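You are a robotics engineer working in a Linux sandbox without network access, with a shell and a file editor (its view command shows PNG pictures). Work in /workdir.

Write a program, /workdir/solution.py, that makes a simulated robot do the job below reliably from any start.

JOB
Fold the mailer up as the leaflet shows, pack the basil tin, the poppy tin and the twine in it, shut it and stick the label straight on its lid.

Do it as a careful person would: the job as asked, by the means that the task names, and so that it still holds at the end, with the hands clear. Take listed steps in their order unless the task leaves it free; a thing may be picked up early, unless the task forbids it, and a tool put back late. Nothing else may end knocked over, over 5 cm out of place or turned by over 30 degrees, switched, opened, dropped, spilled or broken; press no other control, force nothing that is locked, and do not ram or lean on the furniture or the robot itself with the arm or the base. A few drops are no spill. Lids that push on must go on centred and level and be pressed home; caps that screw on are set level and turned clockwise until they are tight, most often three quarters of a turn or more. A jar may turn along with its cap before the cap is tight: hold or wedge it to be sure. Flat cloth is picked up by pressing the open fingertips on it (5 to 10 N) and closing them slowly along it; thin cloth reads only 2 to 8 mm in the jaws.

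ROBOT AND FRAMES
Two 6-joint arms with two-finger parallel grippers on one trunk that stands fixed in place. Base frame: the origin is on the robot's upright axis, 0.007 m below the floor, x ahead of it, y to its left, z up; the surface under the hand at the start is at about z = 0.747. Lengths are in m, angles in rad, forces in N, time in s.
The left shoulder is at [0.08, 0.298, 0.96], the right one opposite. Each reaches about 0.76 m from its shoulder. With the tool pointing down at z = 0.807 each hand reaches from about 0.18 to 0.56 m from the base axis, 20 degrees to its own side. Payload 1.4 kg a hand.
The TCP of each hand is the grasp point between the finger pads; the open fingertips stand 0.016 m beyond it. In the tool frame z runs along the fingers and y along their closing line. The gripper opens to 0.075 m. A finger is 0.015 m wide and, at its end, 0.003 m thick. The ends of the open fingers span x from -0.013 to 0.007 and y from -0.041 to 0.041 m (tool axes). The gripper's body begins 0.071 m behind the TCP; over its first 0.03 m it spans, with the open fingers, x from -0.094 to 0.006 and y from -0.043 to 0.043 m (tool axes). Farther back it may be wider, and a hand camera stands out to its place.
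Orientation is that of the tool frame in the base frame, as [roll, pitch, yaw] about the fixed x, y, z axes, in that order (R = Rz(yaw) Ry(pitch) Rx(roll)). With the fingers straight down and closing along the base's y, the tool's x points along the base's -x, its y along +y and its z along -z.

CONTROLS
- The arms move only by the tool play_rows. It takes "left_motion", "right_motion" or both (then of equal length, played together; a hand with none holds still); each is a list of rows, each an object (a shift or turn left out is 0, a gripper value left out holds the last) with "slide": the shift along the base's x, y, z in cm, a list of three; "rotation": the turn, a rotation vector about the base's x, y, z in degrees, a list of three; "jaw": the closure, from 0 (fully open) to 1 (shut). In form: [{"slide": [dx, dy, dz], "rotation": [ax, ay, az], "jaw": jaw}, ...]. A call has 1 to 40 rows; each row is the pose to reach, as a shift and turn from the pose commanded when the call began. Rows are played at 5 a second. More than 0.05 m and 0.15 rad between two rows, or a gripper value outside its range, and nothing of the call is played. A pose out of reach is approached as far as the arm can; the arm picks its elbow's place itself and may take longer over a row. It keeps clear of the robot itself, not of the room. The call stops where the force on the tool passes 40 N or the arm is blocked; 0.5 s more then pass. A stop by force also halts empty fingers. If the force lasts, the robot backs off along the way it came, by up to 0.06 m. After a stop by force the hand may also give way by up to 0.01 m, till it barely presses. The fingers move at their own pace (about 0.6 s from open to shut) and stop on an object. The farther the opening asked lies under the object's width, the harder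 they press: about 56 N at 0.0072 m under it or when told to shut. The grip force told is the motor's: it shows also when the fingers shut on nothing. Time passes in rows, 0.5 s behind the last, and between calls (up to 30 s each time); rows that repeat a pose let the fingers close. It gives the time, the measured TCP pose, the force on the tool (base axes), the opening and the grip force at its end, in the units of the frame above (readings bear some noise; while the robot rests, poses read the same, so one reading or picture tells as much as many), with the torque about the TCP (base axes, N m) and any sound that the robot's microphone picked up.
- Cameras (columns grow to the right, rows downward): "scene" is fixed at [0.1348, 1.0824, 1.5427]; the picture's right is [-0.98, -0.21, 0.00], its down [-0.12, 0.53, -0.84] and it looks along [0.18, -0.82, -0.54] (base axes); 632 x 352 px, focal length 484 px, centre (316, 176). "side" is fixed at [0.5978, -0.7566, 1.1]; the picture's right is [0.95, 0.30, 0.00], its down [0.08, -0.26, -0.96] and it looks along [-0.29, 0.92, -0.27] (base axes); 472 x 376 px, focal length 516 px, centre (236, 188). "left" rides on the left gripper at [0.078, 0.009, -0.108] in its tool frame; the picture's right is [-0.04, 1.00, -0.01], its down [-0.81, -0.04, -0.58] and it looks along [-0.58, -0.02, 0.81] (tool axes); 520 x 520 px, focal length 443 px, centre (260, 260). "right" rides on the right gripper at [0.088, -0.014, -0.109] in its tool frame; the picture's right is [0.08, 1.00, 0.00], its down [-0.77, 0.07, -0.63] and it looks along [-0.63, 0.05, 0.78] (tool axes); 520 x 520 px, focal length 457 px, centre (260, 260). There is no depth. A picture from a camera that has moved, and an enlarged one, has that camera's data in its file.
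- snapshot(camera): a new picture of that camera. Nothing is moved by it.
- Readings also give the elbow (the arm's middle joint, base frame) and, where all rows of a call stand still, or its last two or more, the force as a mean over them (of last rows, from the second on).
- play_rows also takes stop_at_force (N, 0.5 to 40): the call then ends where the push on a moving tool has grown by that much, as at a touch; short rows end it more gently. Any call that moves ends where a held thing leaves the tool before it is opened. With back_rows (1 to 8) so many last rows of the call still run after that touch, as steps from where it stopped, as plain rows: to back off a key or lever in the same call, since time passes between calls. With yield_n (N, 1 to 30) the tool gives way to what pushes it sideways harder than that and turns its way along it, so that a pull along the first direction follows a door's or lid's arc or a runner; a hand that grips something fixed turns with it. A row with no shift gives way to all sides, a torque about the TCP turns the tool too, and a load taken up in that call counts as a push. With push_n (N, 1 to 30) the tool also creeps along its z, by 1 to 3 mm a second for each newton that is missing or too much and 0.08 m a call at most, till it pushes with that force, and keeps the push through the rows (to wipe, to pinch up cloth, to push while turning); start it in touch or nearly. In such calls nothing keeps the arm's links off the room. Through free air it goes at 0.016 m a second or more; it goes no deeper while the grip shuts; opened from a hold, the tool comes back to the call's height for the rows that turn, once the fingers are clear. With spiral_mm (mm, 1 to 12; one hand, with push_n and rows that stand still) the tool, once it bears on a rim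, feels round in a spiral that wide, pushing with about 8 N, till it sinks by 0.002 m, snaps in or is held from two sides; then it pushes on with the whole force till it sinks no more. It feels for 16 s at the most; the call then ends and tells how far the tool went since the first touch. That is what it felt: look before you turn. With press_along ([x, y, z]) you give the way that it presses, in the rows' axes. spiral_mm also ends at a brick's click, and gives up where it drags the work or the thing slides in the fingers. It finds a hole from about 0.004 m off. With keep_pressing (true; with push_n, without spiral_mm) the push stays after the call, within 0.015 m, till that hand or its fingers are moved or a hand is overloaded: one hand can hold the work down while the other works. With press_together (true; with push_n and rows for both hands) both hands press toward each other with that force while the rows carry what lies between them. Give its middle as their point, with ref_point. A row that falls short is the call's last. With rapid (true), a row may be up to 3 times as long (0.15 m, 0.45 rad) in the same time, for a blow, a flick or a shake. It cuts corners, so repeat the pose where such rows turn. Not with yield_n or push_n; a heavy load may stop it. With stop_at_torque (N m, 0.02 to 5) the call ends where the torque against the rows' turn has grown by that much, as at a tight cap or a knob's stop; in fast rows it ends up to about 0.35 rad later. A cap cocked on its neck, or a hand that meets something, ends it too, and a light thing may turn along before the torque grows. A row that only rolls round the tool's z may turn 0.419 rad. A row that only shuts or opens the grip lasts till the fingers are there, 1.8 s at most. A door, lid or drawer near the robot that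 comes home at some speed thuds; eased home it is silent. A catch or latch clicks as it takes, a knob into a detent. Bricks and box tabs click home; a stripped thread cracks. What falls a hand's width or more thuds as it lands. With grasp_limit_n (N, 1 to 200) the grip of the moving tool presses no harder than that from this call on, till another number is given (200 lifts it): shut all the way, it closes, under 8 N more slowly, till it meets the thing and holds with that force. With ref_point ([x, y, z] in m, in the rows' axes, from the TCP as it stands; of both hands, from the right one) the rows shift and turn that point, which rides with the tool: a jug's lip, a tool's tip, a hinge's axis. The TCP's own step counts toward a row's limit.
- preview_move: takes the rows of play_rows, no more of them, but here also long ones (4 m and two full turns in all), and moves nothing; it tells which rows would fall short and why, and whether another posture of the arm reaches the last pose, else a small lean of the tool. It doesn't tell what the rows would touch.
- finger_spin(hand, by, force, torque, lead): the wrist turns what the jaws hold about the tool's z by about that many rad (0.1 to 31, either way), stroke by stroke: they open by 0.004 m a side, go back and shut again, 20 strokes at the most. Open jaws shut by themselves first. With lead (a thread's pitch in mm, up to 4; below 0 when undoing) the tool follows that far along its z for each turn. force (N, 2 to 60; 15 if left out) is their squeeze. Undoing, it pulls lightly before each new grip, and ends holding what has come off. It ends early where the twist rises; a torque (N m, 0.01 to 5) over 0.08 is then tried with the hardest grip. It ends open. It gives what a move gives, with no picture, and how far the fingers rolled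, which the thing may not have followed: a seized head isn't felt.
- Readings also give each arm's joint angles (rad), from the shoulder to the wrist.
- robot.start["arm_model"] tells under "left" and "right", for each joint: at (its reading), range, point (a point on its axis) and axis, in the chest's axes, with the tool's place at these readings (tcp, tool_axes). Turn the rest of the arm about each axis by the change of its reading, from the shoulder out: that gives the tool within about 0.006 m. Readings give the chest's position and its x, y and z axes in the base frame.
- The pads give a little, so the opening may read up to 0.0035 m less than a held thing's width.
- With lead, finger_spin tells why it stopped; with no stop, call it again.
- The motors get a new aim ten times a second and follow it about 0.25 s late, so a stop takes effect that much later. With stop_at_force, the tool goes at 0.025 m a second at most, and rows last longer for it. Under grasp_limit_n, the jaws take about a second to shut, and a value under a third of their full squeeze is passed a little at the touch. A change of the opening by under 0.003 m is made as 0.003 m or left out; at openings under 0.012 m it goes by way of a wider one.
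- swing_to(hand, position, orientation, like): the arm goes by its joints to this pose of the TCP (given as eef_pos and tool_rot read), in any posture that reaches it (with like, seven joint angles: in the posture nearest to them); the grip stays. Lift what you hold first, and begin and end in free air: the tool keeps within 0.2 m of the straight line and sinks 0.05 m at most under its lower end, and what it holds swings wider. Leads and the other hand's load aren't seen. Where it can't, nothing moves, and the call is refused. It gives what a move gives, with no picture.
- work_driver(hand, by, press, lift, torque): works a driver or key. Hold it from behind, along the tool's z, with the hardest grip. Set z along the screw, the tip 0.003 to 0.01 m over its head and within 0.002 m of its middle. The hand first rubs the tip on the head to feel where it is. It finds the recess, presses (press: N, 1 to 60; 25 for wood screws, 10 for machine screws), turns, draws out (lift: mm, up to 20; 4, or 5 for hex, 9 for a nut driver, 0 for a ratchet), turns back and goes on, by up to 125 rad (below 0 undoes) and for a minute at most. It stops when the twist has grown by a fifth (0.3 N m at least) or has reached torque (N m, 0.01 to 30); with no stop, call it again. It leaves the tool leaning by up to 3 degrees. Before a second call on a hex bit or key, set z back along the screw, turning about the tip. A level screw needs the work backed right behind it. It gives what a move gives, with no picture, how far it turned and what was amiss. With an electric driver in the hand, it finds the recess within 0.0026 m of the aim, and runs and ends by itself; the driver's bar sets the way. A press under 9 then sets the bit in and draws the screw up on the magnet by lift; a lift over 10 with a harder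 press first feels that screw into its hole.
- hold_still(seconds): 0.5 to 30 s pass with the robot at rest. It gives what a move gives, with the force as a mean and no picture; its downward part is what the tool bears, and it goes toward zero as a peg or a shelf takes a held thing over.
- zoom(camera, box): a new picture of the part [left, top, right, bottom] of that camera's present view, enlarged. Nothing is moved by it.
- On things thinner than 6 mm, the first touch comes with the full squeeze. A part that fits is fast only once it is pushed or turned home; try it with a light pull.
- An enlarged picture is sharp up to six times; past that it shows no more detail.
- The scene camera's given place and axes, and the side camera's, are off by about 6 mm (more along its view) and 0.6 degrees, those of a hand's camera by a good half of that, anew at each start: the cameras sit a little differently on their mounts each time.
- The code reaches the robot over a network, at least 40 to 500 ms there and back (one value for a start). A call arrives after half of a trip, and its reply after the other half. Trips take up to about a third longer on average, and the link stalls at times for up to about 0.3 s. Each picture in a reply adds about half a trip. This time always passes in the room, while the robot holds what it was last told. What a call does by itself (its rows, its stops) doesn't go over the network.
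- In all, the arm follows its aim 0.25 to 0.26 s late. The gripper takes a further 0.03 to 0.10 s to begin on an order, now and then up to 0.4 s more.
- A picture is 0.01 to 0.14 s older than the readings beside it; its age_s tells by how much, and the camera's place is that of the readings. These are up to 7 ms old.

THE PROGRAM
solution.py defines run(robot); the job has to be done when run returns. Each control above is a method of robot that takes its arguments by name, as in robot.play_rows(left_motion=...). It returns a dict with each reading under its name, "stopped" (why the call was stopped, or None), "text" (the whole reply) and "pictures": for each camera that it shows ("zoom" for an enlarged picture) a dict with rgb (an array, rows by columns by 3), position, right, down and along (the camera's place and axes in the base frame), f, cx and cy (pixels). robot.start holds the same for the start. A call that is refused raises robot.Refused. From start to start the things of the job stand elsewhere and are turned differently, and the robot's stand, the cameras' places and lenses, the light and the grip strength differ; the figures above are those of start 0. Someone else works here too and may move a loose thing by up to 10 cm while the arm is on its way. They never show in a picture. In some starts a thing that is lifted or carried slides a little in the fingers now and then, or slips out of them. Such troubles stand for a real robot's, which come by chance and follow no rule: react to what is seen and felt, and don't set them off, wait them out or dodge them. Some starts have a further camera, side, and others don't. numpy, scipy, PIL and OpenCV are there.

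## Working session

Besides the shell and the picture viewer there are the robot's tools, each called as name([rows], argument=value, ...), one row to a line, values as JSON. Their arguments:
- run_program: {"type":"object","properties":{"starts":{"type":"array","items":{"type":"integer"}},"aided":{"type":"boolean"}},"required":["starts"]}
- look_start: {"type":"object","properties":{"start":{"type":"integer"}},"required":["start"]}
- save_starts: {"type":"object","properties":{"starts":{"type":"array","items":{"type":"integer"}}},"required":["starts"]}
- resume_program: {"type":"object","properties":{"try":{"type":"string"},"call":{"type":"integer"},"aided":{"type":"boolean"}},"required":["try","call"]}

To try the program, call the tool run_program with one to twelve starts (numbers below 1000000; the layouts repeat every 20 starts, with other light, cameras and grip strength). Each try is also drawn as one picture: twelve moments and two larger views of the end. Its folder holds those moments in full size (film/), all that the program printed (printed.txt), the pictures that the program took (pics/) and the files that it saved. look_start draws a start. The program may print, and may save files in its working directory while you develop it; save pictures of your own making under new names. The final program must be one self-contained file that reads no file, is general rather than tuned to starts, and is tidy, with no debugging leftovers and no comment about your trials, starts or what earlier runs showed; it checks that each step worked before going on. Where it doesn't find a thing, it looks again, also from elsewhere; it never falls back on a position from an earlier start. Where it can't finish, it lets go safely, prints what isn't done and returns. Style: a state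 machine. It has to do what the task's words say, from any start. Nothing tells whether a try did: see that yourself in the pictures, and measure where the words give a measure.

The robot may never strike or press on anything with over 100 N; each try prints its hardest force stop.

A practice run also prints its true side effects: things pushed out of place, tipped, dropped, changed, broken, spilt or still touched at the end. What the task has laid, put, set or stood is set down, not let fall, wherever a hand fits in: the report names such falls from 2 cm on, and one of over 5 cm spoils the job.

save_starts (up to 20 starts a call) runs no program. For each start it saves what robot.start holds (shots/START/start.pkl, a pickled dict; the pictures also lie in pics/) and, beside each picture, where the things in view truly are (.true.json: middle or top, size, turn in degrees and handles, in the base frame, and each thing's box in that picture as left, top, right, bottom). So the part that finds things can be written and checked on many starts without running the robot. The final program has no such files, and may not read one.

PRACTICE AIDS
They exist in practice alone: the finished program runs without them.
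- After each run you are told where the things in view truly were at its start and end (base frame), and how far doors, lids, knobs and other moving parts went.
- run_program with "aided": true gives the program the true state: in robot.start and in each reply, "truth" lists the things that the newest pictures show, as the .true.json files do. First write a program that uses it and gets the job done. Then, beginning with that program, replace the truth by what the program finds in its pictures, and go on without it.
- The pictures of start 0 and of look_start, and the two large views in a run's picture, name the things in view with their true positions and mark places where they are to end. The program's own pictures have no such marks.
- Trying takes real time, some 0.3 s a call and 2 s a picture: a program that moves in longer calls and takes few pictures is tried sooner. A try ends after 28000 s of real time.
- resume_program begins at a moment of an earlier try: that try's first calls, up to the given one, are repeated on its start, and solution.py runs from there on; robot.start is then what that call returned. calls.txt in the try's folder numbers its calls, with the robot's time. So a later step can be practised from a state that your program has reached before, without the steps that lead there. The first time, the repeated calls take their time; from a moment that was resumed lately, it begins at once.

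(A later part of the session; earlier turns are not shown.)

```bash
cd /workdir; sed -n 270,290p src/g_fold.py; cat src/i_main.py src/f_job.py
```

```text
        self.settle(arm, tolerance=2.5, tries=1)
        self.move({arm: [24.0, self.lid_grip(arm, rest / 2 + 45, 0, 0.6), 0.0, 0.0, self.lid_grip(arm, 90), -4 * Z]},
                  grasp_limit_n=40)
        self.folds.update(back=90, lid=0)
        self.trace('lid gap %.1f' % arm.gap)
        if arm.gap < 1.2:
            raise Trouble("the fingers missed the lid")

    def slide(self, arm, station):
        """Takes the mailer to a station by its lid, and looks where it has got to."""
        for _ in range(3):
            if not self.lies_at(station, 10):
                self.travel(self.other(arm), self.rest(self.other(arm)))
                self.move({arm: [0 * Z, station @ inv(self.mailer) @ arm.goal, -4 * Z]}, 50)
                self.mailer = station
            self.survey()
            if self.lies_at(station, 12):
                return

    def lies_at(self, station, reach):
        distance, angle = apart(self.mailer, station)
# ------------------------------------------------------- the state machine

# The room that the left hand needs beside the mailer.
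LEFT_ROOM = np.array([(-120, 0, 0), (-120, 255, 0), (-35, 293, 0), (35, 293, 0), (270, 243, 0), (270, 0, 0)])
# Where the mailer is to lie for each part of the work: how far ahead, at how far left of its middle; the turns that
# will do, the best one first; and the right border of the room that has to be free of the feeder.
STATIONS = {"flat": (320, 0, (5, 2, 8, 0), [(68, -268), (68, -170), (225, -155), (280, -95), (280, 0)]),
            "front": (390, 0, (3, 0, -3, -6, -9),
                      [(68, -268), (68, -165), (110, -160), (175, -150), (235, -95), (235, 0)]),
            "back": (350, 0, (6, 4), [(45, -380), (45, -285), (72, -275), (72, -170), (225, -155), (225, 0)]),
            "right ears": (368, -130, (0, -3, -6, -9, -12), [(92, -378), (92, -245), (142, -245), (142, 0)]),
            "left ears": (368, 130, (0, 3, -3), [(70, -268), (70, -165), (130, -160), (130, 0)]),
            "left side": (404, 100, (0, -3, -6, -9), [(70, -240), (70, -165), (110, -160), (110, 0)]),
            "right side": (398, -100, (0, -3, -6, -9, -12, -15), [(92, -378), (92, -160), (110, -160), (110, 0)]),
            "box": (385, 0, (0,), [(85, -190), (85, 0)])}


class Step(Enum):
    FIND = "finding the things"
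    CLEAR = "making room beside the blank"
    SQUARE = "laying the blank square"
    LIFT = "lifting the lid off the table"
    FRONT = "raising the front wall"
    BACK = "raising the back wall"
    RIGHT_EARS = "folding the right ears in"
    LEFT_EARS = "folding the left ears in"
    LEFT_SIDE = "closing the left side"
    RIGHT_SIDE = "closing the right side"
    BASIL = "packing the basil tin"
    POPPY = "packing the poppy tin"
    TWINE = "packing the twine"
    WING = "folding the lid's right wing in"
    FLAP = "folding the lid's left wing and its flap in"
    SHUT = "shutting the lid"
    HOME = "pressing the lid home"
    LABEL = "sticking the label on"
    RUB = "pressing the label down"
    DONE = "done"


class Job(Packing):
    def __init__(self, robot):
        super().__init__(robot)
        self.stations, self.attempts, self.mishaps = None, Counter(), (Trouble, robot.Refused, ValueError, LookupError)
        self.squared = self.wing_folded = self.labelled = self.rubbed = False
        self.lid_rise = np.inf

    def choose_stations(self):
        """Puts each station as near to the table's middle as the feeder allows."""
        _, y, z = self.mailer[:3, 3]
        feeder = apply(self.feeder, surface([(-43, -30), (-20, -60), (100, -60), (100, 60), (-20, 60), (-43, 30)], 6))

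        def nearest(ahead, left, turns, border):
            def cost(station):
                crowding = within([(-130, 0), (-130, border[0][1]), *border], apply(inv(station), feeder)).sum()
                return 12 * crowding + abs(station[1, 3] - np.clip(y, -15, 10)) + 6 * abs(yaw_of(station) - turns[0])

            return min((pose((ahead + left * np.sin(np.radians(yaw)), side, z), rot(Z, yaw))
                        for side, yaw in product(range(-15, 221, 5), turns)), key=cost)

        self.stations = {name: nearest(*needs) for name, needs in STATIONS.items()}
        # At the front wall the right wrist comes near to the trunk.
        tip, _ = Site(self.stations["front"], self.right)((-95, 32, 10), lean(32, 8, Y))
        wrist = self.right.chain.frames(self.right.joints_for(tip))[1][-3]
        self.stations["front"][0, 3] += max(0, 185 - wrist[0])
        # At the back wall the left camera comes near to the stand.
        tip, _ = Site(self.stations["back"], self.left)(swung("back", 143, HOOK_POINT), HOOK)
        self.stations["back"][0, 3] += max(0, 26 - self.left.stand_room(self.left.joints_for(tip)))

    def find(self, attempt):
        self.find_things(attempt)
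        self.choose_stations()

    def zones(self):
        """Outlines on the table that the blank and the left hand will pass over."""
        card = np.vstack([apply(mailer, BLANK_RIM[0][::10]) for mailer in (self.mailer, self.stations["flat"])])
        return [card] + [apply(station, LEFT_ROOM) for station in self.stations.values()]

    def in_the_way(self):
        names = [name for name, good in self.goods.items() if zone_distance(self.zones(), good.top) < good.radius]
        return sorted(names, key=lambda name: -self.best_grip(name, self.foot(name), (20, 45))[0])

    def square(self, attempt):
        self.bring(self.stations["flat"])
        for arm in self.arms:
            self.travel(self.other(arm), self.rest(self.other(arm)))
            self.calibrate(arm, CALIBRATION_VIEWS[1:])
        self.squared = True

    def front_up(self):
        """Whether the front wall has been folded so far over that it stands upright, which bends its ears outward."""
        ears = (self.folds["left front ear"] + self.folds["right front ear"]) / 2
        return self.folds["front"] > 80 and (ears < -24 or self.attempts[Step.FRONT] > 3)

    def ears_in(self, side):
        return min(self.folds[side + " front ear"], self.folds[side + " back ear"]) >= EAR_IN

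    def plan(self):
        """For each step: what does it, what shows that it is done, and how often it may be tried."""
        left, right, folds = self.left, self.right, self.folds
        return {
            Step.FIND: (self.find, lambda: self.stations, 3),
            Step.CLEAR: (lambda _: self.park(self.in_the_way()[0], self.zones()),
                         lambda: self.attempts[Step.CLEAR] > 6 or not self.in_the_way(), 8),
            Step.SQUARE: (self.square, lambda: self.squared, 5),
            Step.FRONT: (self.raise_front, self.front_up, 6),
            Step.LIFT: (self.lift_back, lambda: folds["back"] > 22, 9),
            Step.BACK: (self.raise_back, lambda: folds["back"] > 65, 4),
            Step.LEFT_EARS: (lambda _: self.fold_ears(left), lambda: self.ears_in("left"), 4),
            Step.RIGHT_EARS: (lambda _: self.fold_ears(right), lambda: self.ears_in("right"), 4),
            Step.LEFT_SIDE: (partial(self.close_side, left), lambda: "left inner" in self.fixed, 10),
            Step.RIGHT_SIDE: (partial(self.close_side, right), lambda: "right inner" in self.fixed, 10),
            **{step: (lambda _, name=name: self.pack(name), partial(self.packed, name, self.attempts[step] < 5), 7)
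               for step, name in zip((Step.BASIL, Step.POPPY, Step.TWINE), GOODS)},
            Step.WING: (self.bend_right_wing, lambda: self.wing_folded and folds["right wing"] > 60, 5),
            Step.FLAP: (self.bend_flap, lambda: folds["flap"] > 35, 4),
            Step.SHUT: (self.shut_lid, lambda: folds["back"] + folds["lid"] > 174, 6),
            Step.HOME: (self.press_home, lambda: self.lid_rise < 5, 3),
            Step.LABEL: (self.stick_label, lambda: self.labelled, 3),
            Step.RUB: (self.rub_label, lambda: self.rubbed, 3),
        }

    def let_go(self):
        """Stops pressing, puts back what is carried, opens the fingers and draws them back."""
        for arm in self.arms:
            with suppress(*self.mishaps):
                if arm.carrying:
                    self.travel(arm, (pose(60 * Z) @ arm.taken_at, 0.0), 120)
                    self.move({arm: [arm.taken_at]}, 40)
            with suppress(*self.mishaps):
                arm.carrying = []
                self.move({arm: [0 * Z, min(OPEN, arm.gap + 16)]})
                if self.gauge(arm)(arm.q, arm.gap) < 8:
                    self.move({arm: [arm.goal @ pose(-45 * Z)]})
        for arm in self.arms + self.arms[:1]:
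            with suppress(*self.mishaps):
                self.travel(arm, self.rest(arm))

    def run(self, step=Step.FIND):
        steps, attempts = list(Step), self.attempts
        while step is not Step.DONE:
            act, done, limit = self.plan()[step]
            if done():
                step = steps[steps.index(step) + 1]
            elif attempts[step] == limit:
                print("Not done:", "; ".join(later.value for later in steps[steps.index(step):-1]))
                break
            else:
                self.checkpoint(step, attempts[step])
                try:
                    act(attempts[step])
                    if step is not Step.FIND and step is not Step.CLEAR:
                        self.survey()
                except self.mishaps as trouble:
                    print(f"Trouble in {step.value}: {trouble}")
                    self.let_go()
                    with suppress(*self.mishaps):
                        if self.stations:
                            self.survey()
                attempts[step] += 1
        self.let_go()


def run(robot):
    Job(robot).run()
# ---------------------------------------------------------- finding things

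# Views of the blank: fingertip place, lean ahead and inward, camera bearing, gap.
CALIBRATION_VIEWS = [((30, 80, 170), 10, 0, 0, OPEN), ((40, 90, 130), 0, 0, 0, 0), ((30, 130, 80), 0, 45, 70, 0),
                     ((60, 130, 70), 10, 35, -40, OPEN), ((0, 120, 70), 0, 0, -60, 0), ((-40, 110, 60), 0, 0, 90, 0),
                     ((-40, 40, 70), 25, 20, 40, 0), ((130, 100, 80), 35, 10, 20, 0), ((150, 90, 90), 0, 15, 120, 0),
                     ((40, 110, 80), -25, 35, 120, 0)]
GOODS = "basil tin", "poppy tin", "twine"
# Points of the table whose views together cover what the left and the right hand can reach.
GOODS_SEARCH = [(480, 280), (320, 300), (640, 330), (470, 480), (600, 120), (230, 300), (400, 40), (280, 480),
                (620, 520), (260, 130), (230, 390), (230, 210), (700, 180), (400, 400), (600, -20)]
FEEDER_SEARCH = [(480, -290), (400, -420), (640, -420), (640, -180), (340, -200)]
# How the sides and the lid stand where they have not stayed shut.
SPRUNG_OPEN = [{side + " outer": 52, side + " top": 30, side + " inner": 74} for side in ("left", "right")]
SPRUNG_OPEN.append({"lid": 48, "flap": 60})


class Seeing(Workplace):
    def clear_view(self):
        """Takes the hands to where they hide least of the table from the scene camera."""
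        table = np.array(list(product(range(220, 620, 30), range(-260, 320, 30), [742])))

        def waiting(arm):
            places = [hinge(arm.chain.base, Z, arm.sign * degrees) @ self.rest(arm)[0] for degrees in (0, 45, -70)]
            return min(places, key=lambda T: self.scene_view.hidden(table, arm.balls(arm.joints_for(T), OPEN)).sum())

        self.move({arm: [self.rest(arm), waiting(arm)] for arm in self.arms}, 200)

    def find_mailer(self):
        self.clear_view()
        self.mailer, score = find_blank(self.overview(), 742.0)
        picture = self.overview(apply(self.mailer, 1.15 * BLANK_RIM[0]))
        picture.card_green = self.card_green["scene"] = card_green_at(picture, self.mailer)
        sight = sight_blank(picture, inv(self.mailer) @ picture.pose, 30, 0.03)
        if not sight or sight[3] < 0.3:
            self.mailer = None
            raise Trouble("the mailer is not to be seen")
        (points, pixels, normals), share = sight[2:]

        def level(v):
            return self.mailer @ pose(v[:3], rotvec(v[3] * Z))

        def misfit(v):
            return np.sum((picture.project(apply(level(v), points), picture.told @ nudge(v[4:])) - pixels) * normals, 1)

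        spread = np.r_[50, 50, 15, 0.2, [4] * 3, [0.007] * 3]
        v, _ = gauss_newton(misfit, np.zeros(10), spread, 3, 100)
        v, _ = gauss_newton(misfit, v, spread, 3)
        self.mailer, self.scene_error = level(v), nudge(v[4:])
        self.trace(f'scene {score:.2f} {share:.2f} {len(points)}')

    def calibrate(self, arm, views):
        """Learns the errors of an arm's readings from pictures of the flat blank."""
        out = []
        for point, ahead, inward, side, gap in views:
            waypoint = self.site(arm)(point, lean(ahead, inward, bearing(side)), gap)
            if self.ease(arm, [waypoint], self.gauge(arm)) < 8:
                out += ['-']
                continue
            picture = self.look_from(arm, waypoint)
            if not arm.sights:
                picture.card_green = self.card_green[arm.side] = card_green_at(picture, self.mailer)
            if len(arm.fingers) < 4:
                arm.fingers.append(finger_edges(picture, arm.mount @ nudge(arm.errors[arm.MOUNT]), arm.gap))
            sight = sight_blank(picture, inv(self.mailer) @ picture.pose)
            if sight and sight[3] > 0.5:
                points, pixels, normals = sight[2]
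                arm.add_sight((apply(self.mailer, points), pixels, normals), self.mailer @ sight[0])
                arm.calibrate()
            out += ['%.1f' % apart(self.mailer @ sight[0] @ inv(arm.mount @ nudge(arm.errors[arm.MOUNT])), arm.tip)[0] if sight and sight[3] > 0.5 else 'x']
        self.trace(arm.side[0] + ' cal ' + ' '.join(out))

    def find_things(self, attempt):
        self.find_mailer()
        self.travel(self.left, self.rest(self.left))
        self.calibrate(self.right, CALIBRATION_VIEWS[:2])
        self.find_feeder()
        self.calibrate(self.right, CALIBRATION_VIEWS[2:8])
        self.travel(self.right, self.rest(self.right))
        self.calibrate(self.left, CALIBRATION_VIEWS[:8])
        self.find_goods()

    def outlook(self, arm):
        return self.site(arm)((-60, 160, 190), lean(17, 4, Y), OPEN)

    def unsettled(self):
        """The folds that were worked on since they were last measured, and so may have come out any way."""
        return [name for name in PANELS if self.folds[name] != self.measured[name]]

    def measure(self, pictures, loose=()):
        """Fits the mailer's place and folds to the pictures, and gives the share of its edges that were found."""
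        self.utmost.update({name: max(self.utmost[name], self.folds[name]) for name in self.unsettled()})
        ranges = {name: np.arange(-48 if "front ear" in name else 0, self.utmost[name] + 12, 4)
                  for name in loose if name not in ("floor", *self.fixed)}
        guesses = [self.folds] + [self.measured] * (self.measured != self.folds)
        guesses += [{**self.folds, **sprung} for sprung in SPRUNG_OPEN if set(sprung) <= set(loose)]
        guesses = [{**guess, "floor": tipped} for guess in guesses
                   for tipped in [0] + [guess["back"] - 4] * bool(15 < guess["back"] < 42)]
        views = [CardView(picture, self.arms) for picture in pictures]
        mailer, folds, share = fit_shape(views, self.mailer, guesses, ranges, self.fixed)
        self.fitted(pictures, mailer, folds, share, loose)
        if share > 0.4:
            self.mailer, self.measured = mailer, dict(folds)
            self.folds.update(folds)
        return share

    def survey(self, *doubtful):
        """Measures the mailer, if need be more than once; hands that hold nothing go where they see it well."""
        share, loose = 1, {*self.unsettled(), *doubtful}
        for _ in range(4):
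            expected, doubting = self.mailer, share < 0.55
            for arm in sorted(self.arms, key=lambda arm: -self.ease(arm, [self.outlook(arm)], self.gauge(arm))):
                if not arm.push.any() and not arm.carrying:
                    self.travel(arm, self.outlook(arm))
            pictures = [self.look(arm) for arm in self.arms]
            if doubting:
                around = card_points(self.mailer, self.folds)[:, None] + np.outer((-100, 100), X + Y)
                pictures, loose = pictures + [self.overview(around)], PANELS
            share = self.measure(pictures, [name for name in PANELS if name in loose])
            if share > (0.4 if doubting else 0.55) and apart(expected, self.mailer)[0] < 25:
                return
        raise Trouble("the mailer can't be made out")

    def label_in(self, picture, guess=None):
        """The pose of the label on its feeder, or None."""
        if guess is None:
            guess = find_label(TopView(picture, self.arms, self.table + 75, 3.0))
        label = None if guess is None else fit_label(picture, self.arms, guess, vec(12, 12, 4, 0.02, 0.02, 0.1))
        return None if label is None else pose(label[:3, 3], rot(Z, yaw_of(label)))

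    def goods_in(self, picture):
        view = TopView(picture, self.arms, self.table + 20, 1.0)
        return {name: Good(*drum) for name, drum in {**find_tins(view), **find_twine(view)}.items()}

    def find_feeder(self):
        """Looks for the label where it was last seen, then all over the right of the table."""
        places = [] if self.feeder is None else [(self.feeder[:3, 3], 240)]
        places += [(vec(x, y, self.table + 75), 360) for x, y in FEEDER_SEARCH]
        for place, distance in places:
            label = self.label_in(self.view(self.right, place, distance))
            if label is not None:
                self.feeder = label
                return
        raise Trouble("the label is not to be seen")

    def find_goods(self, names=GOODS):
        """Looks into the mailer if it is folded up, then all over the left of the table."""
        places = [(apply(self.mailer, (-5, y, 20)), 240) for y in (-45, 45) if self.fixed]
        places += [(vec(x, y, self.table), 420 if x > 250 else 280) for x, y in GOODS_SEARCH]
        for place, distance in places:
            self.goods.update(self.goods_in(self.view(self.left, place, distance)))
            if all(name in self.goods for name in names):
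                return
        raise Trouble("not to be seen: " + ", ".join(name for name in names if name not in self.goods))
```

```bash
cd /workdir; cat src/e_site.py src/d_arm.py
```

```text
# ------------------------------------------------------------ hand placing

class Site:
    """Hand poses about a frame, written for the left hand and mirrored for the right one."""

    def __init__(self, frame, arm):
        self.frame, self.mirror = frame, vec(1, arm.sign, 1)

    def __call__(self, point, attitude, gap=0.0, finger=None):
        """Waypoint with the fingertips' middle at the point, or the tip of the finger that lies toward `finger`."""
        R = pointing(*(self.mirror * way for way in attitude))
        aside = 0 if finger is None else np.sign(R[:, 1] @ (self.mirror * finger)) * gap / 2
        return self.frame @ pose(self.mirror * point - aside * R[:, 1], R), gap

    def force(self, *newtons):
        return (self.frame[:3, :3] @ (self.mirror * newtons),)


def lean(ahead, inward, camera):
    """Attitude of fingers that point down, leaning by so many degrees ahead and toward the other arm."""
    return vec(np.tan(np.radians(ahead)), -np.tan(np.radians(inward)), -1), camera


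def bulge(attitude, way, length):
    """How far the shut fingers stand out from their tips' middle in a direction, over so much of their length."""
    outline = [(x, y * (1.6 + 0.18 * back), -back) for back in (0, length) for x in (6.5, -7 - back) for y in (1, -1)]
    return (np.array(outline) @ pointing(*attitude).T @ way).max()


def bearing(degrees):
    """Camera side that is turned outward from the robot's side by so much."""
    return rot(Z, -degrees) @ -X


def feeder_distance(label, points):
    """Distance from the feeder, and from the end of the label that stands out over it."""
    local = apply(inv(label), points)
    return np.minimum(box_distance(local, (-20, -61, -99), (101, 61, 2)),
                      box_distance(local, (-43, -31, -2), (0, 31, 2)))


def zone_distance(zones, point):
    """Distance along the table from the nearest of the zones, each given by points that span it."""
    return -max(cv2.pointPolygonTest(cv2.convexHull(zone[:, :2].astype(np.float32)), point[:2].tolist(), True)
                for zone in zones)


def swung(panel, degrees, point):
    """Where a point of the flat blank gets to when its panel alone is folded."""
    return apply(hinge(*PANELS[panel][1:3], degrees), point)


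class Good:
    """A tin or the twine: an upright drum."""

    def __init__(self, top, radius):
        self.top, self.radius = top, radius

    def distance(self, points):
        return np.maximum(np.hypot(*(points - self.top).T[:2]) - self.radius, points[:, 2] - self.top[2])


class Workplace(Body):
    """What is known of the things on the table, and moves that keep clear of them."""

    def __init__(self, robot):
        super().__init__(robot)
        self.mailer, self.feeder, self.goods = None, None, {}
        self.folds, self.measured, self.utmost = (dict.fromkeys(PANELS, 0.0) for _ in range(3))
        self.fixed = set()

    @property
    def table(self):
        return self.mailer[2, 3] - CARD / 2

    def other(self, arm):
        return self.left if arm is self.right else self.right

    def site(self, arm, offset=0 * Z):
        return Site(pose(offset) @ self.mailer @ pose(1.0 * Z), arm)

    def rest(self, arm):
        return pose((250, arm.sign * 430, 985), pointing((0.1, 0.1 * arm.sign, -1), (-1, -0.6 * arm.sign, 0))), OPEN

    def gauge(self, arm, *ignored):
        """A function that tells how much room (mm) the arm has at given joint angles and gap."""
        card, idle = cKDTree(card_points(self.mailer, self.folds)), self.other(arm)
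        middles, sizes = idle.balls(idle.q, idle.gap)
        obstacles = {"card": lambda points: card.query(points, distance_upper_bound=90)[0] - CARD,
                     "stand": lambda points: box_distance(points, *STAND) - 2,
                     "arm": lambda points: (cdist(points, middles) - sizes).min(1) - 15,
                     **{name: good.distance for name, good in self.goods.items()}}
        if self.feeder is not None:
            obstacles["feeder"] = lambda points: feeder_distance(self.feeder, points)

        def room(q, gap):
            points, radii = arm.balls(q, gap)
            distances = [distance(points) for name, distance in obstacles.items() if name not in ignored]
            distances.append(points[:, 2] - self.table + 20 * (radii == 0))
            return min((np.array(distances) - radii).min(), arm.stand_room(q) - 4)

        return room

    def ease(self, arm, waypoints, room):
        """The least room at these waypoints, with the joints' stops counted in; below zero they can't be used."""
        joints = [(arm.joints_for(tip), gap) for tip, gap in waypoints]
        return min(min(200 * (arm.chain.margin(q) - 0.05), room(q, gap)) for q, gap in joints)

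    def travel(self, arm, waypoint, speed=200):
        """Takes a hand through free air, by the shortest of a few routes that keeps clear of everything."""
        (goal, gap), room = waypoint, self.gauge(arm)
        if np.allclose(goal, arm.goal) and gap == arm.gap_aim:
            return

        def detours(tip):
            ways = -70 * tip[:3, 2], 70 * Z, 150 * Z - 40 * X, vec(-20, 110 * arm.sign, 70)
            return [[]] + [[arm.joints_for(T)] for T in (pose(way) @ tip for way in ways) if arm.margin(T) > 0]

        ends = [arm.joints_near(arm.goal), arm.joints_near(goal)]
        middles = [[], [arm.joints_for(self.rest(arm)[0])]]
        routes = [np.array(ends[:1] + sum(stops, []) + ends[1:])
                  for stops in product(detours(arm.goal), middles, detours(goal))]
        first, last, best = room(ends[0], arm.gap), room(ends[1], gap), (-np.inf, None)
        for stops in sorted(routes, key=lambda route: np.abs(np.diff(route, axis=0)).sum()):
            joints = np.vstack([np.linspace(a, b, 2 + int(np.abs((b - a) * (2, 2, 1.5, 1, 1, 1)).max() / 0.11))[1:]
                                for a, b in zip(stops, stops[1:])])
            gaps, steps = np.linspace(arm.gap_aim, gap, len(joints) + 1)[1:], np.arange(len(joints))
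            wanted = np.minimum(first + 2 * steps, last + 2 * steps[::-1]).clip(max=20) - 2
            spare = min(room(q, g) - least for q, g, least in zip(joints, gaps, wanted))
            if spare > best[0] + 1:
                best = spare, [(arm.tip_at(q, 0, arm.errors), g) for q, g in zip(joints[:-1], gaps)]
            if spare >= 0:
                break
        self.trace(f'{arm.side} travel spare {best[0]:.0f} ends {first:.0f} {last:.0f}', best[0] < 0 or last < 2)
        if best[0] < -14:
            raise OutOfReach(f"the {arm.side} hand has no free way to {goal[:3, 3].round()}")
        self.move({arm: best[1] + [waypoint]}, speed)

    def look_from(self, arm, waypoint):
        """Takes a picture from this waypoint, or from as near to it as the hand gets."""
        with suppress(OutOfReach):
            self.travel(arm, waypoint)
        return self.look(arm)

    def view(self, arm, point, distance, turned=0):
        """Takes a picture of a point from above, the camera's bearing as near to the given one as there is room."""
        room, options = self.gauge(arm), []
        toward = unit((arm.chain.base - point) * (1, 1, 0))
        for slant, side in product((10, 22, 35, 48), (0, 45, -45, 90, -90)):
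            up = Z * np.cos(np.radians(slant)) + toward * np.sin(np.radians(slant))
            R = pointing(-up, rot(Z, -arm.sign * side) @ toward) @ rot(Y, 24)
            waypoint = pose(point + distance * up - R @ (85, 0, -124), R), arm.gap_aim if arm.carrying else OPEN
            options.append((min(15, self.ease(arm, [waypoint], room)) - slant / 10 - abs(side - turned) / 45, waypoint))
        return self.look_from(arm, max(options, key=lambda option: option[0])[1])


# -------------------------------------------------------------------- arms

OPEN = 75.0
TIP = pose(16 * Z)
STAND = (-200, -440, 0), (166, 440, 850)


class Trouble(Exception):
    """A step did not work."""


class OutOfReach(Trouble):
    """A hand can't get to where it is wanted."""


def pointing(fingers, camera):
    """Hand orientation from the way the fingers point and the side on which the camera stands out."""
    z = unit(np.asarray(fingers, float))
    y = unit(np.cross(z, camera))
    return np.array([np.cross(y, z), y, z]).T


def box_distance(points, low, high):
    beyond = np.maximum(np.subtract(low, points), np.subtract(points, high))
    return np.linalg.norm(np.maximum(beyond, 0), axis=-1) + np.minimum(beyond.max(-1), 0)


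@lru_cache(None)
def hand_shape(gap):
    """Balls (x, y, z, radius) that outline a hand, in the frame of its fingertips."""
    balls = []
    for back in (0, 8, 15, 22, 32, 42, 50, 57, 69):
        reach = np.interp(back, (0, 22, 42, 57), (7, 29, 55, 94))
        thick = np.interp(back, (0, 27, 69), (1.6, 6.5, 23.7))
        balls += [(x, s * (gap / 2 + y), -back, 0) for x in np.linspace(6.5, -reach, 2 + back // 12)
                  for y in (0, thick) for s in (1, -1)]
    balls += [(x, y, -92, 12) for x in np.linspace(-82, -6, 5) for y in np.linspace(-31, 31, 4)]
    balls += [(-44, 0, z, 33) for z in (-125, -150)] + [(-44, 0, -182, 42)]
    return np.array(balls + [(x, 0, -124, 8) for x in (10, 30, 50)] + [(85, 0, -124, 25)])


class Arm:
    """One arm: what it was told, what it reads, and where its fingertips truly are."""

    # Errors of the readings: base pose, joint zeros, sag per torque, joint scale, camera mount, lens.
    BASE, ZERO, SAG, SCALE, MOUNT, LENS = (slice(6 * k, 6 * k + 6) for k in range(6))
    SPREAD = np.r_[15, 15, 15, 0.015, 0.015, 0.02, 0.01, 0.02, 0.02, 0.05, 0.03, 0.06,
                   1e-6, 0.001, 0.001, 0.01, 0.008, 1e-6, [0.005] * 6, 3, 3, 3, [0.005] * 3, 0.008, 0.004, 0.004]
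    PLAY = vec(3.5, 2.0, 1.2, 1.1, 2.2, 1.3) / 1000
    STIFFNESS = vec(80, 80, 80, 10, 10, 10)
    MIDDLE = vec(0, 0.8, 1.5, 0.6, 0, 0)

    def __init__(self, side, start):
        self.side, self.sign = side, 1 if side == "left" else -1
        self.chain = Chain(start["arm_model"][side], np.array(start["chest position"]))
        self.errors = np.zeros(len(self.SPREAD))
        self.friction, self.bias = vec(6.5, 27, 16, 18, 17, 15) / 1000, vec(0, -4.5, -1.5, 0, 0, 0) / 1000
        self.aim = self.read_pose(start)
        self.way, self.gap_aim = np.zeros(6), 1000 * start[side + "_finger_gap"]
        self.push, self.turned, self.carrying, self.taken_at = np.zeros(3), None, [], None
        self.update(start)
        picture = Picture(start["pictures"][side])
        self.mount, self.lens = inv(self.read @ TIP) @ picture.told, (picture.f, picture.centre)
        self.goal, self.sights, self.fingers = self.tip, [], []

    def read_pose(self, reply):
        turn = Rotation.from_euler("xyz", reply[self.side + "_tool_rot"]).as_matrix()
        return pose(1000 * np.array(reply[self.side + "_eef_pos"]), turn)

    def update(self, reply):
        self.read = self.read_pose(reply)
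        self.q = self.chain.joints(reply[self.side + "_joint angles"])
        finer = self.chain.inverse(self.read)
        if np.abs(finer - self.q).max() < 0.01:
            self.q = finer
        self.lag = self.chain.inverse(self.aim) - self.q
        self.slack = np.clip((self.lag - self.bias) / self.friction, -1, 1)
        self.gap = 1000 * reply[self.side + "_finger_gap"]
        self.force = np.array(reply[self.side + "_ft_force"])

    def joint_errors(self, q, slack, errors):
        return (errors[self.ZERO] + errors[self.SAG] * self.chain.load(q) + errors[self.SCALE] * (q - self.MIDDLE)
                - self.PLAY * slack)

    def tip_at(self, q, slack, errors):
        true = self.chain.forward(q + self.joint_errors(q, slack, errors))
        return self.base_error(errors) @ true @ TIP

    def base_error(self, errors):
        return pose(self.chain.base) @ nudge(errors[self.BASE]) @ pose(-self.chain.base)

    @property
    def tip(self):
        return self.tip_at(self.q, self.slack, self.errors)

    def joints_for(self, tip):
        """The readings at which the fingertips truly stand at this pose."""
        true = self.chain.inverse(inv(self.base_error(self.errors)) @ tip @ inv(TIP))
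        return true - self.joint_errors(true - self.errors[self.ZERO], 0, self.errors)

    def margin(self, tip):
        return self.chain.margin(self.joints_for(tip))

    def joints_near(self, tip):
        """The same, but clear of the joints' stops: where need be the hand turns a little about its fingertips."""
        def misfit(q):
            T = self.tip_at(q, 0, self.errors)
            return np.r_[(T - tip)[:3, 3], 15 * rot_log(T[:3, :3] @ tip[:3, :3].T)]

        def slopes(q):
            return np.vstack([self.levers(q), 15 * self.chain.jacobian(q)[3:]])

        q, bounds = self.joints_for(tip), (self.chain.low + 0.08, self.chain.high - 0.08)
        if self.chain.margin(q) < 0.08:
            q = least_squares(misfit, np.clip(q, *bounds), slopes, bounds, "dogbox", xtol=1e-4, max_nfev=60).x
            if np.any(apart(self.tip_at(q, 0, self.errors), tip) > vec(3, 0.5)):
                raise OutOfReach(f"the {self.side} arm can't reach {tip[:3, 3].round()}")
        return q

    def balls(self, q, gap, laden=True, true=True):
        """Middles and radii of balls that outline the hand, what it carries and the forearm; truly, or as read."""
        (*_, elbow, wrist, centre, _), (*_, pitch, swing, _) = self.chain.frames(q)[1:]
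        hand = np.vstack([hand_shape(round(self.gap if self.carrying else gap)), *self.carrying * laden])
        links = np.vstack([np.linspace(wrist, elbow, 7), centre - 45 * swing, centre - 74 * swing,
                           wrist + 10 * pitch, wrist - 10 * pitch])
        errors = true * self.errors
        middles = apply(self.tip_at(q, 0, errors), hand[:, :3]), apply(self.base_error(errors), links)
        return np.vstack(middles), np.r_[hand[:, 3], 42, [36] * 6, 38, 38, 40, 40]

    def stand_room(self, q):
        """How far the arm is from the robot's stand, going by the readings as the robot's own guard does."""
        points, radii = self.balls(q, self.gap, true=False)
        return (box_distance(points, *STAND) - radii).min()

    def drag(self, q):
        """How far each moving joint trails its aim."""
        return self.friction + vec(0, 0.002 * (abs(self.chain.load(q)[1]) - 9), 0, 0, 0, 0)

    def levers(self, q):
        J = self.chain.jacobian(q)
        return J[:3] + np.cross(J[3:].T, TIP[2, 3] * J[3:, 5]).T

    def bend(self, q):
        """Matrix of how far (rad) the joints yield to a newton on the fingertips."""
        return (self.levers(q) / self.STIFFNESS).T / 1000

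    def lead(self, q, way, push):
        """The aim that brings the joints to q against their friction and play, with the fingertips pushing."""
        free, strain = q + way * (self.drag(q) + self.PLAY) + self.bias, self.bend(q) @ push
        aims = (free + share * strain for share in np.linspace(1, 0.1, 19 * push.any()))
        return next((aim for aim in aims if self.stand_room(aim) > 3), free)

    def give(self):
        """Matrix of how far (mm) the fingertips yield to a newton."""
        return self.levers(self.q) @ self.bend(self.q)

    def short(self):
        """What is left (mm) of the way to the goal."""
        return (self.goal - self.tip)[:3, 3]

    def place_camera(self, picture):
        """Corrects a picture's pose and lens by what is known of this arm's errors."""
        picture.pose = self.tip @ inv(self.read @ TIP) @ picture.told @ nudge(self.errors[self.MOUNT])
        zoom, *shift = self.errors[self.LENS]
        picture.f, picture.centre = picture.f * (1 + zoom), picture.centre + picture.f * np.array(shift)

    def pixel_misfit(self, matches, camera, errors):
        points, pixels, normals = matches
        local, (zoom, *shift), (f, centre) = apply(inv(camera), points), errors[self.LENS], self.lens
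        return np.sum((centre + f * ((1 + zoom) * local[:, :2] / local[:, 2:] + shift) - pixels) * normals, 1)

    def add_sight(self, matches, camera):
        """Keeps matches between known points and pixels, allowing for a little unmodelled error at each pose."""
        matches = [column[::len(column) // 100 + 1] for column in matches]
        r = self.pixel_misfit(matches, camera, self.errors)
        J = np.array([self.pixel_misfit(matches, camera @ nudge(v), self.errors) - r
                      for v in np.diag(np.repeat([0.5, 0.0015], 3))]).T
        noise = np.diag(0.7 ** 2 + 2 * r ** 2) + J @ J.T
        self.sights.append((self.q, self.slack, matches, np.linalg.inv(np.linalg.cholesky(noise))))

    def calibrate(self):
        def misfit(errors):
            mount = self.mount @ nudge(errors[self.MOUNT])
            return np.concatenate(
                [self.pixel_misfit(matches, mount, errors) for matches in self.fingers]
                + [white @ self.pixel_misfit(matches, self.tip_at(q, slack, errors) @ mount, errors)
                   for q, slack, matches, white in self.sights])

        self.errors, _ = gauss_newton(misfit, self.errors, self.SPREAD, 2, 50)
        self.errors, _ = gauss_newton(misfit, self.errors, self.SPREAD, 1, 3)
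        self.goal = self.tip


class Body:
    """Both arms and the cameras."""

    def __init__(self, robot):
        self.robot = robot
        self.left, self.right = self.arms = Arm("left", robot.start), Arm("right", robot.start)
        self.card_green = {"left": 0.3, "right": 0.3, "scene": 0.3}
        self.scene_error = np.eye(4)
        self.scene_view = Picture(robot.snapshot(camera="scene")["pictures"]["scene"])
        self.heard, self.resting = "", False

    def note(self, reply):
        for arm in self.arms:
            arm.update(reply)
        self.heard += " ".join(re.findall("heard:.*", reply["text"]))
        self.resting = False

    def play(self, aims, **options):
        """Plays lists of (joint aim, gap), one for each arm that moves, as rows."""
        steps = [{arm: (arm.chain.forward(np.clip(q, arm.chain.low + 0.01, arm.chain.high - 0.01)), gap)
                  for arm, (q, gap) in zip(aims, step)} for step in zip(*aims.values())]
        hitches = 0
        while steps:
            rows = [{arm: (arm.aim, arm.gap_aim) for arm in aims}]
            for ends in steps:
                last = rows[-1]
                parts = 1 + int(max(max(np.divide(apart(last[arm][0], ends[arm][0]), (49, 0.147))) for arm in aims))
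                rows += [{arm: (blend(last[arm][0], end, (k + 1) / parts), gap) for arm, (end, gap) in ends.items()}
                         for k in range(parts)]
            chunk, steps = rows[1:41], rows[41:]
            motions = {arm.side + "_motion": [
                {"slide": ((T[:3, 3] - arm.aim[:3, 3]) / 10).tolist(),
                 "rotation": np.degrees(rot_log(T[:3, :3] @ arm.aim[:3, :3].T)).tolist(),
                 "jaw": float(np.clip(1 - gap / OPEN, 0, 1))}
                for T, gap in (row[arm] for row in chunk)] for arm in aims}
            reply = self.robot.play_rows(**motions, **options)
            ended = reply["stopped"] or re.search(rf"would meet|out of reach[^(]*\b{len(chunk)}\b", reply["text"])
            for arm in aims:
                arm.aim, arm.gap_aim = (arm.read_pose(reply), chunk[-1][arm][1]) if ended else chunk[-1][arm]
            self.note(reply)
            if ended:
                self.regain()
            passing = re.search(r"row (\d+)[^:\n]*: the (arm would meet|held thing left)", reply["text"])
            dropped = "left the tool" in reply["text"] and any(arm.carrying for arm in aims)
            stopped = dropped or reply["stopped"] and not passing
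            if passing and not dropped and len(rows) > 2 and hitches < 6:
                hitches += 1
                steps = rows[int(passing[1]) + max(1, hitches - 1):] or rows[-1:]
            elif stopped or ended and any(apart(arm.read, chunk[-1][arm][0])[0] > 35 and not arm.push.any()
                                          for arm in aims):
                for arm in aims:
                    arm.goal, arm.push, arm.turned = arm.tip, np.zeros(3), None
                    arm.carrying = [] if dropped else arm.carrying
                raise Trouble(f"a move was stopped: {reply['stopped']}") if stopped else OutOfReach("a move fell short")

    def regain(self):
        """After a call that ended early the commanded poses are unknown; a swing to a given pose settles each."""
        for arm in self.arms:
            place, turn = arm.aim[:3, 3] / 1000, Rotation.from_matrix(arm.aim[:3, :3]).as_euler("xyz")
            try:
                self.note(self.robot.swing_to(hand=arm.side, position=place.tolist(), orientation=turn.tolist()))
            except self.robot.Refused:
                arm.aim = arm.read

    def move(self, paths, speed=60.0, **options):
        """Moves one or both arms in step. A waypoint gives any of: fingertip pose, gap, force to push with."""
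        aims = {arm: [] for arm in paths}
        last = {arm: [arm.gap_aim, arm.push, arm.goal] for arm in paths}
        turned = {arm: arm.q - arm.PLAY * arm.slack if arm.turned is None else arm.turned for arm in paths}
        ways = {arm: arm.way for arm in paths}
        for step in zip(*paths.values()):
            ends, count = {arm: list(last[arm]) for arm in paths}, 1
            for arm, waypoint in zip(paths, step):
                for part in waypoint if isinstance(waypoint, tuple) else [waypoint]:
                    ends[arm][np.ndim(part)] = part
                (gap0, push0, T0), (gap, push, T) = last[arm], ends[arm]
                change = (*apart(T0, T), abs(gap - gap0), np.linalg.norm(push - push0))
                count = max(count, 1 + int(max(change / vec(speed / 5, min(0.13, speed / 500), 20, speed / 20))))
            for arm in paths:
                (gap0, push0, T0), (gap, push, T) = last[arm], ends[arm]
                for t in np.arange(1, count + 1) / count:
                    q = arm.joints_near(blend(T0, T, t))
                    moved = np.abs(q - turned[arm]) > 0.002
                    ways[arm] = np.where(moved, np.sign(q - turned[arm]), ways[arm])
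                    turned[arm] = np.where(moved, q, turned[arm])
                    if T is T0:
                        strain = arm.bend(q) @ (push - push0)
                        ways[arm] = np.where(np.abs(strain) > arm.friction, np.sign(strain), ways[arm])
                    aims[arm].append((arm.lead(q, ways[arm], push0 + t * (push - push0)), gap0 + t * (gap - gap0)))
            last = ends
        for arm in paths:
            (_, arm.push, arm.goal), arm.way, arm.turned = last[arm], ways[arm], turned[arm]
        self.play(aims, **options)

    def settle(self, *arms, tolerance=1.2, tries=3):
        """Takes out what friction left of the last move; for hands in free air."""
        for _ in range(tries):
            aims = {}
            for arm in arms:
                if apart(arm.tip, arm.goal)[0] > tolerance:
                    q = arm.joints_near(arm.goal)
                    short = q - (arm.q - arm.PLAY * arm.slack)
                    back = short * arm.way < -0.003
                    arm.way = np.where(back, -arm.way, arm.way)
                    aim = np.where(back, arm.lead(q, arm.way, arm.push), arm.q + arm.lag + short)
                    aims[arm] = [(aim, arm.gap_aim)] * 2
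            if not aims:
                return
            self.play(aims)

    def look(self, arm):
        """A picture from a hand's camera, once the arms have come to rest."""
        if not self.resting:
            self.note(self.robot.hold_still(seconds=0.7))
            self.resting = True
        data = self.robot.snapshot(camera=arm.side)["pictures"][arm.side]
        picture = Picture(data, self.card_green[arm.side])
        arm.place_camera(picture)
        return picture

    def overview(self, points=None):
        """A picture from the scene camera, enlarged about the given points."""
        self.scene_view.pose = self.scene_view.told @ self.scene_error
        if points is None:
            data = self.robot.snapshot(camera="scene")["pictures"]["scene"]
        else:
            pixels = self.scene_view.project(points).reshape(-1, 2)
            low = np.clip(pixels.min(0) - 4, 0, self.scene_view.size - 30)
            high = np.clip(pixels.max(0) + 4, low + 30, self.scene_view.size)
            data = self.robot.zoom(camera="scene", box=[int(v) for v in (*low, *high)])["pictures"]["zoom"]
        picture = Picture(data, self.card_green["scene"])
        picture.pose = picture.told @ self.scene_error
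        return picture
```

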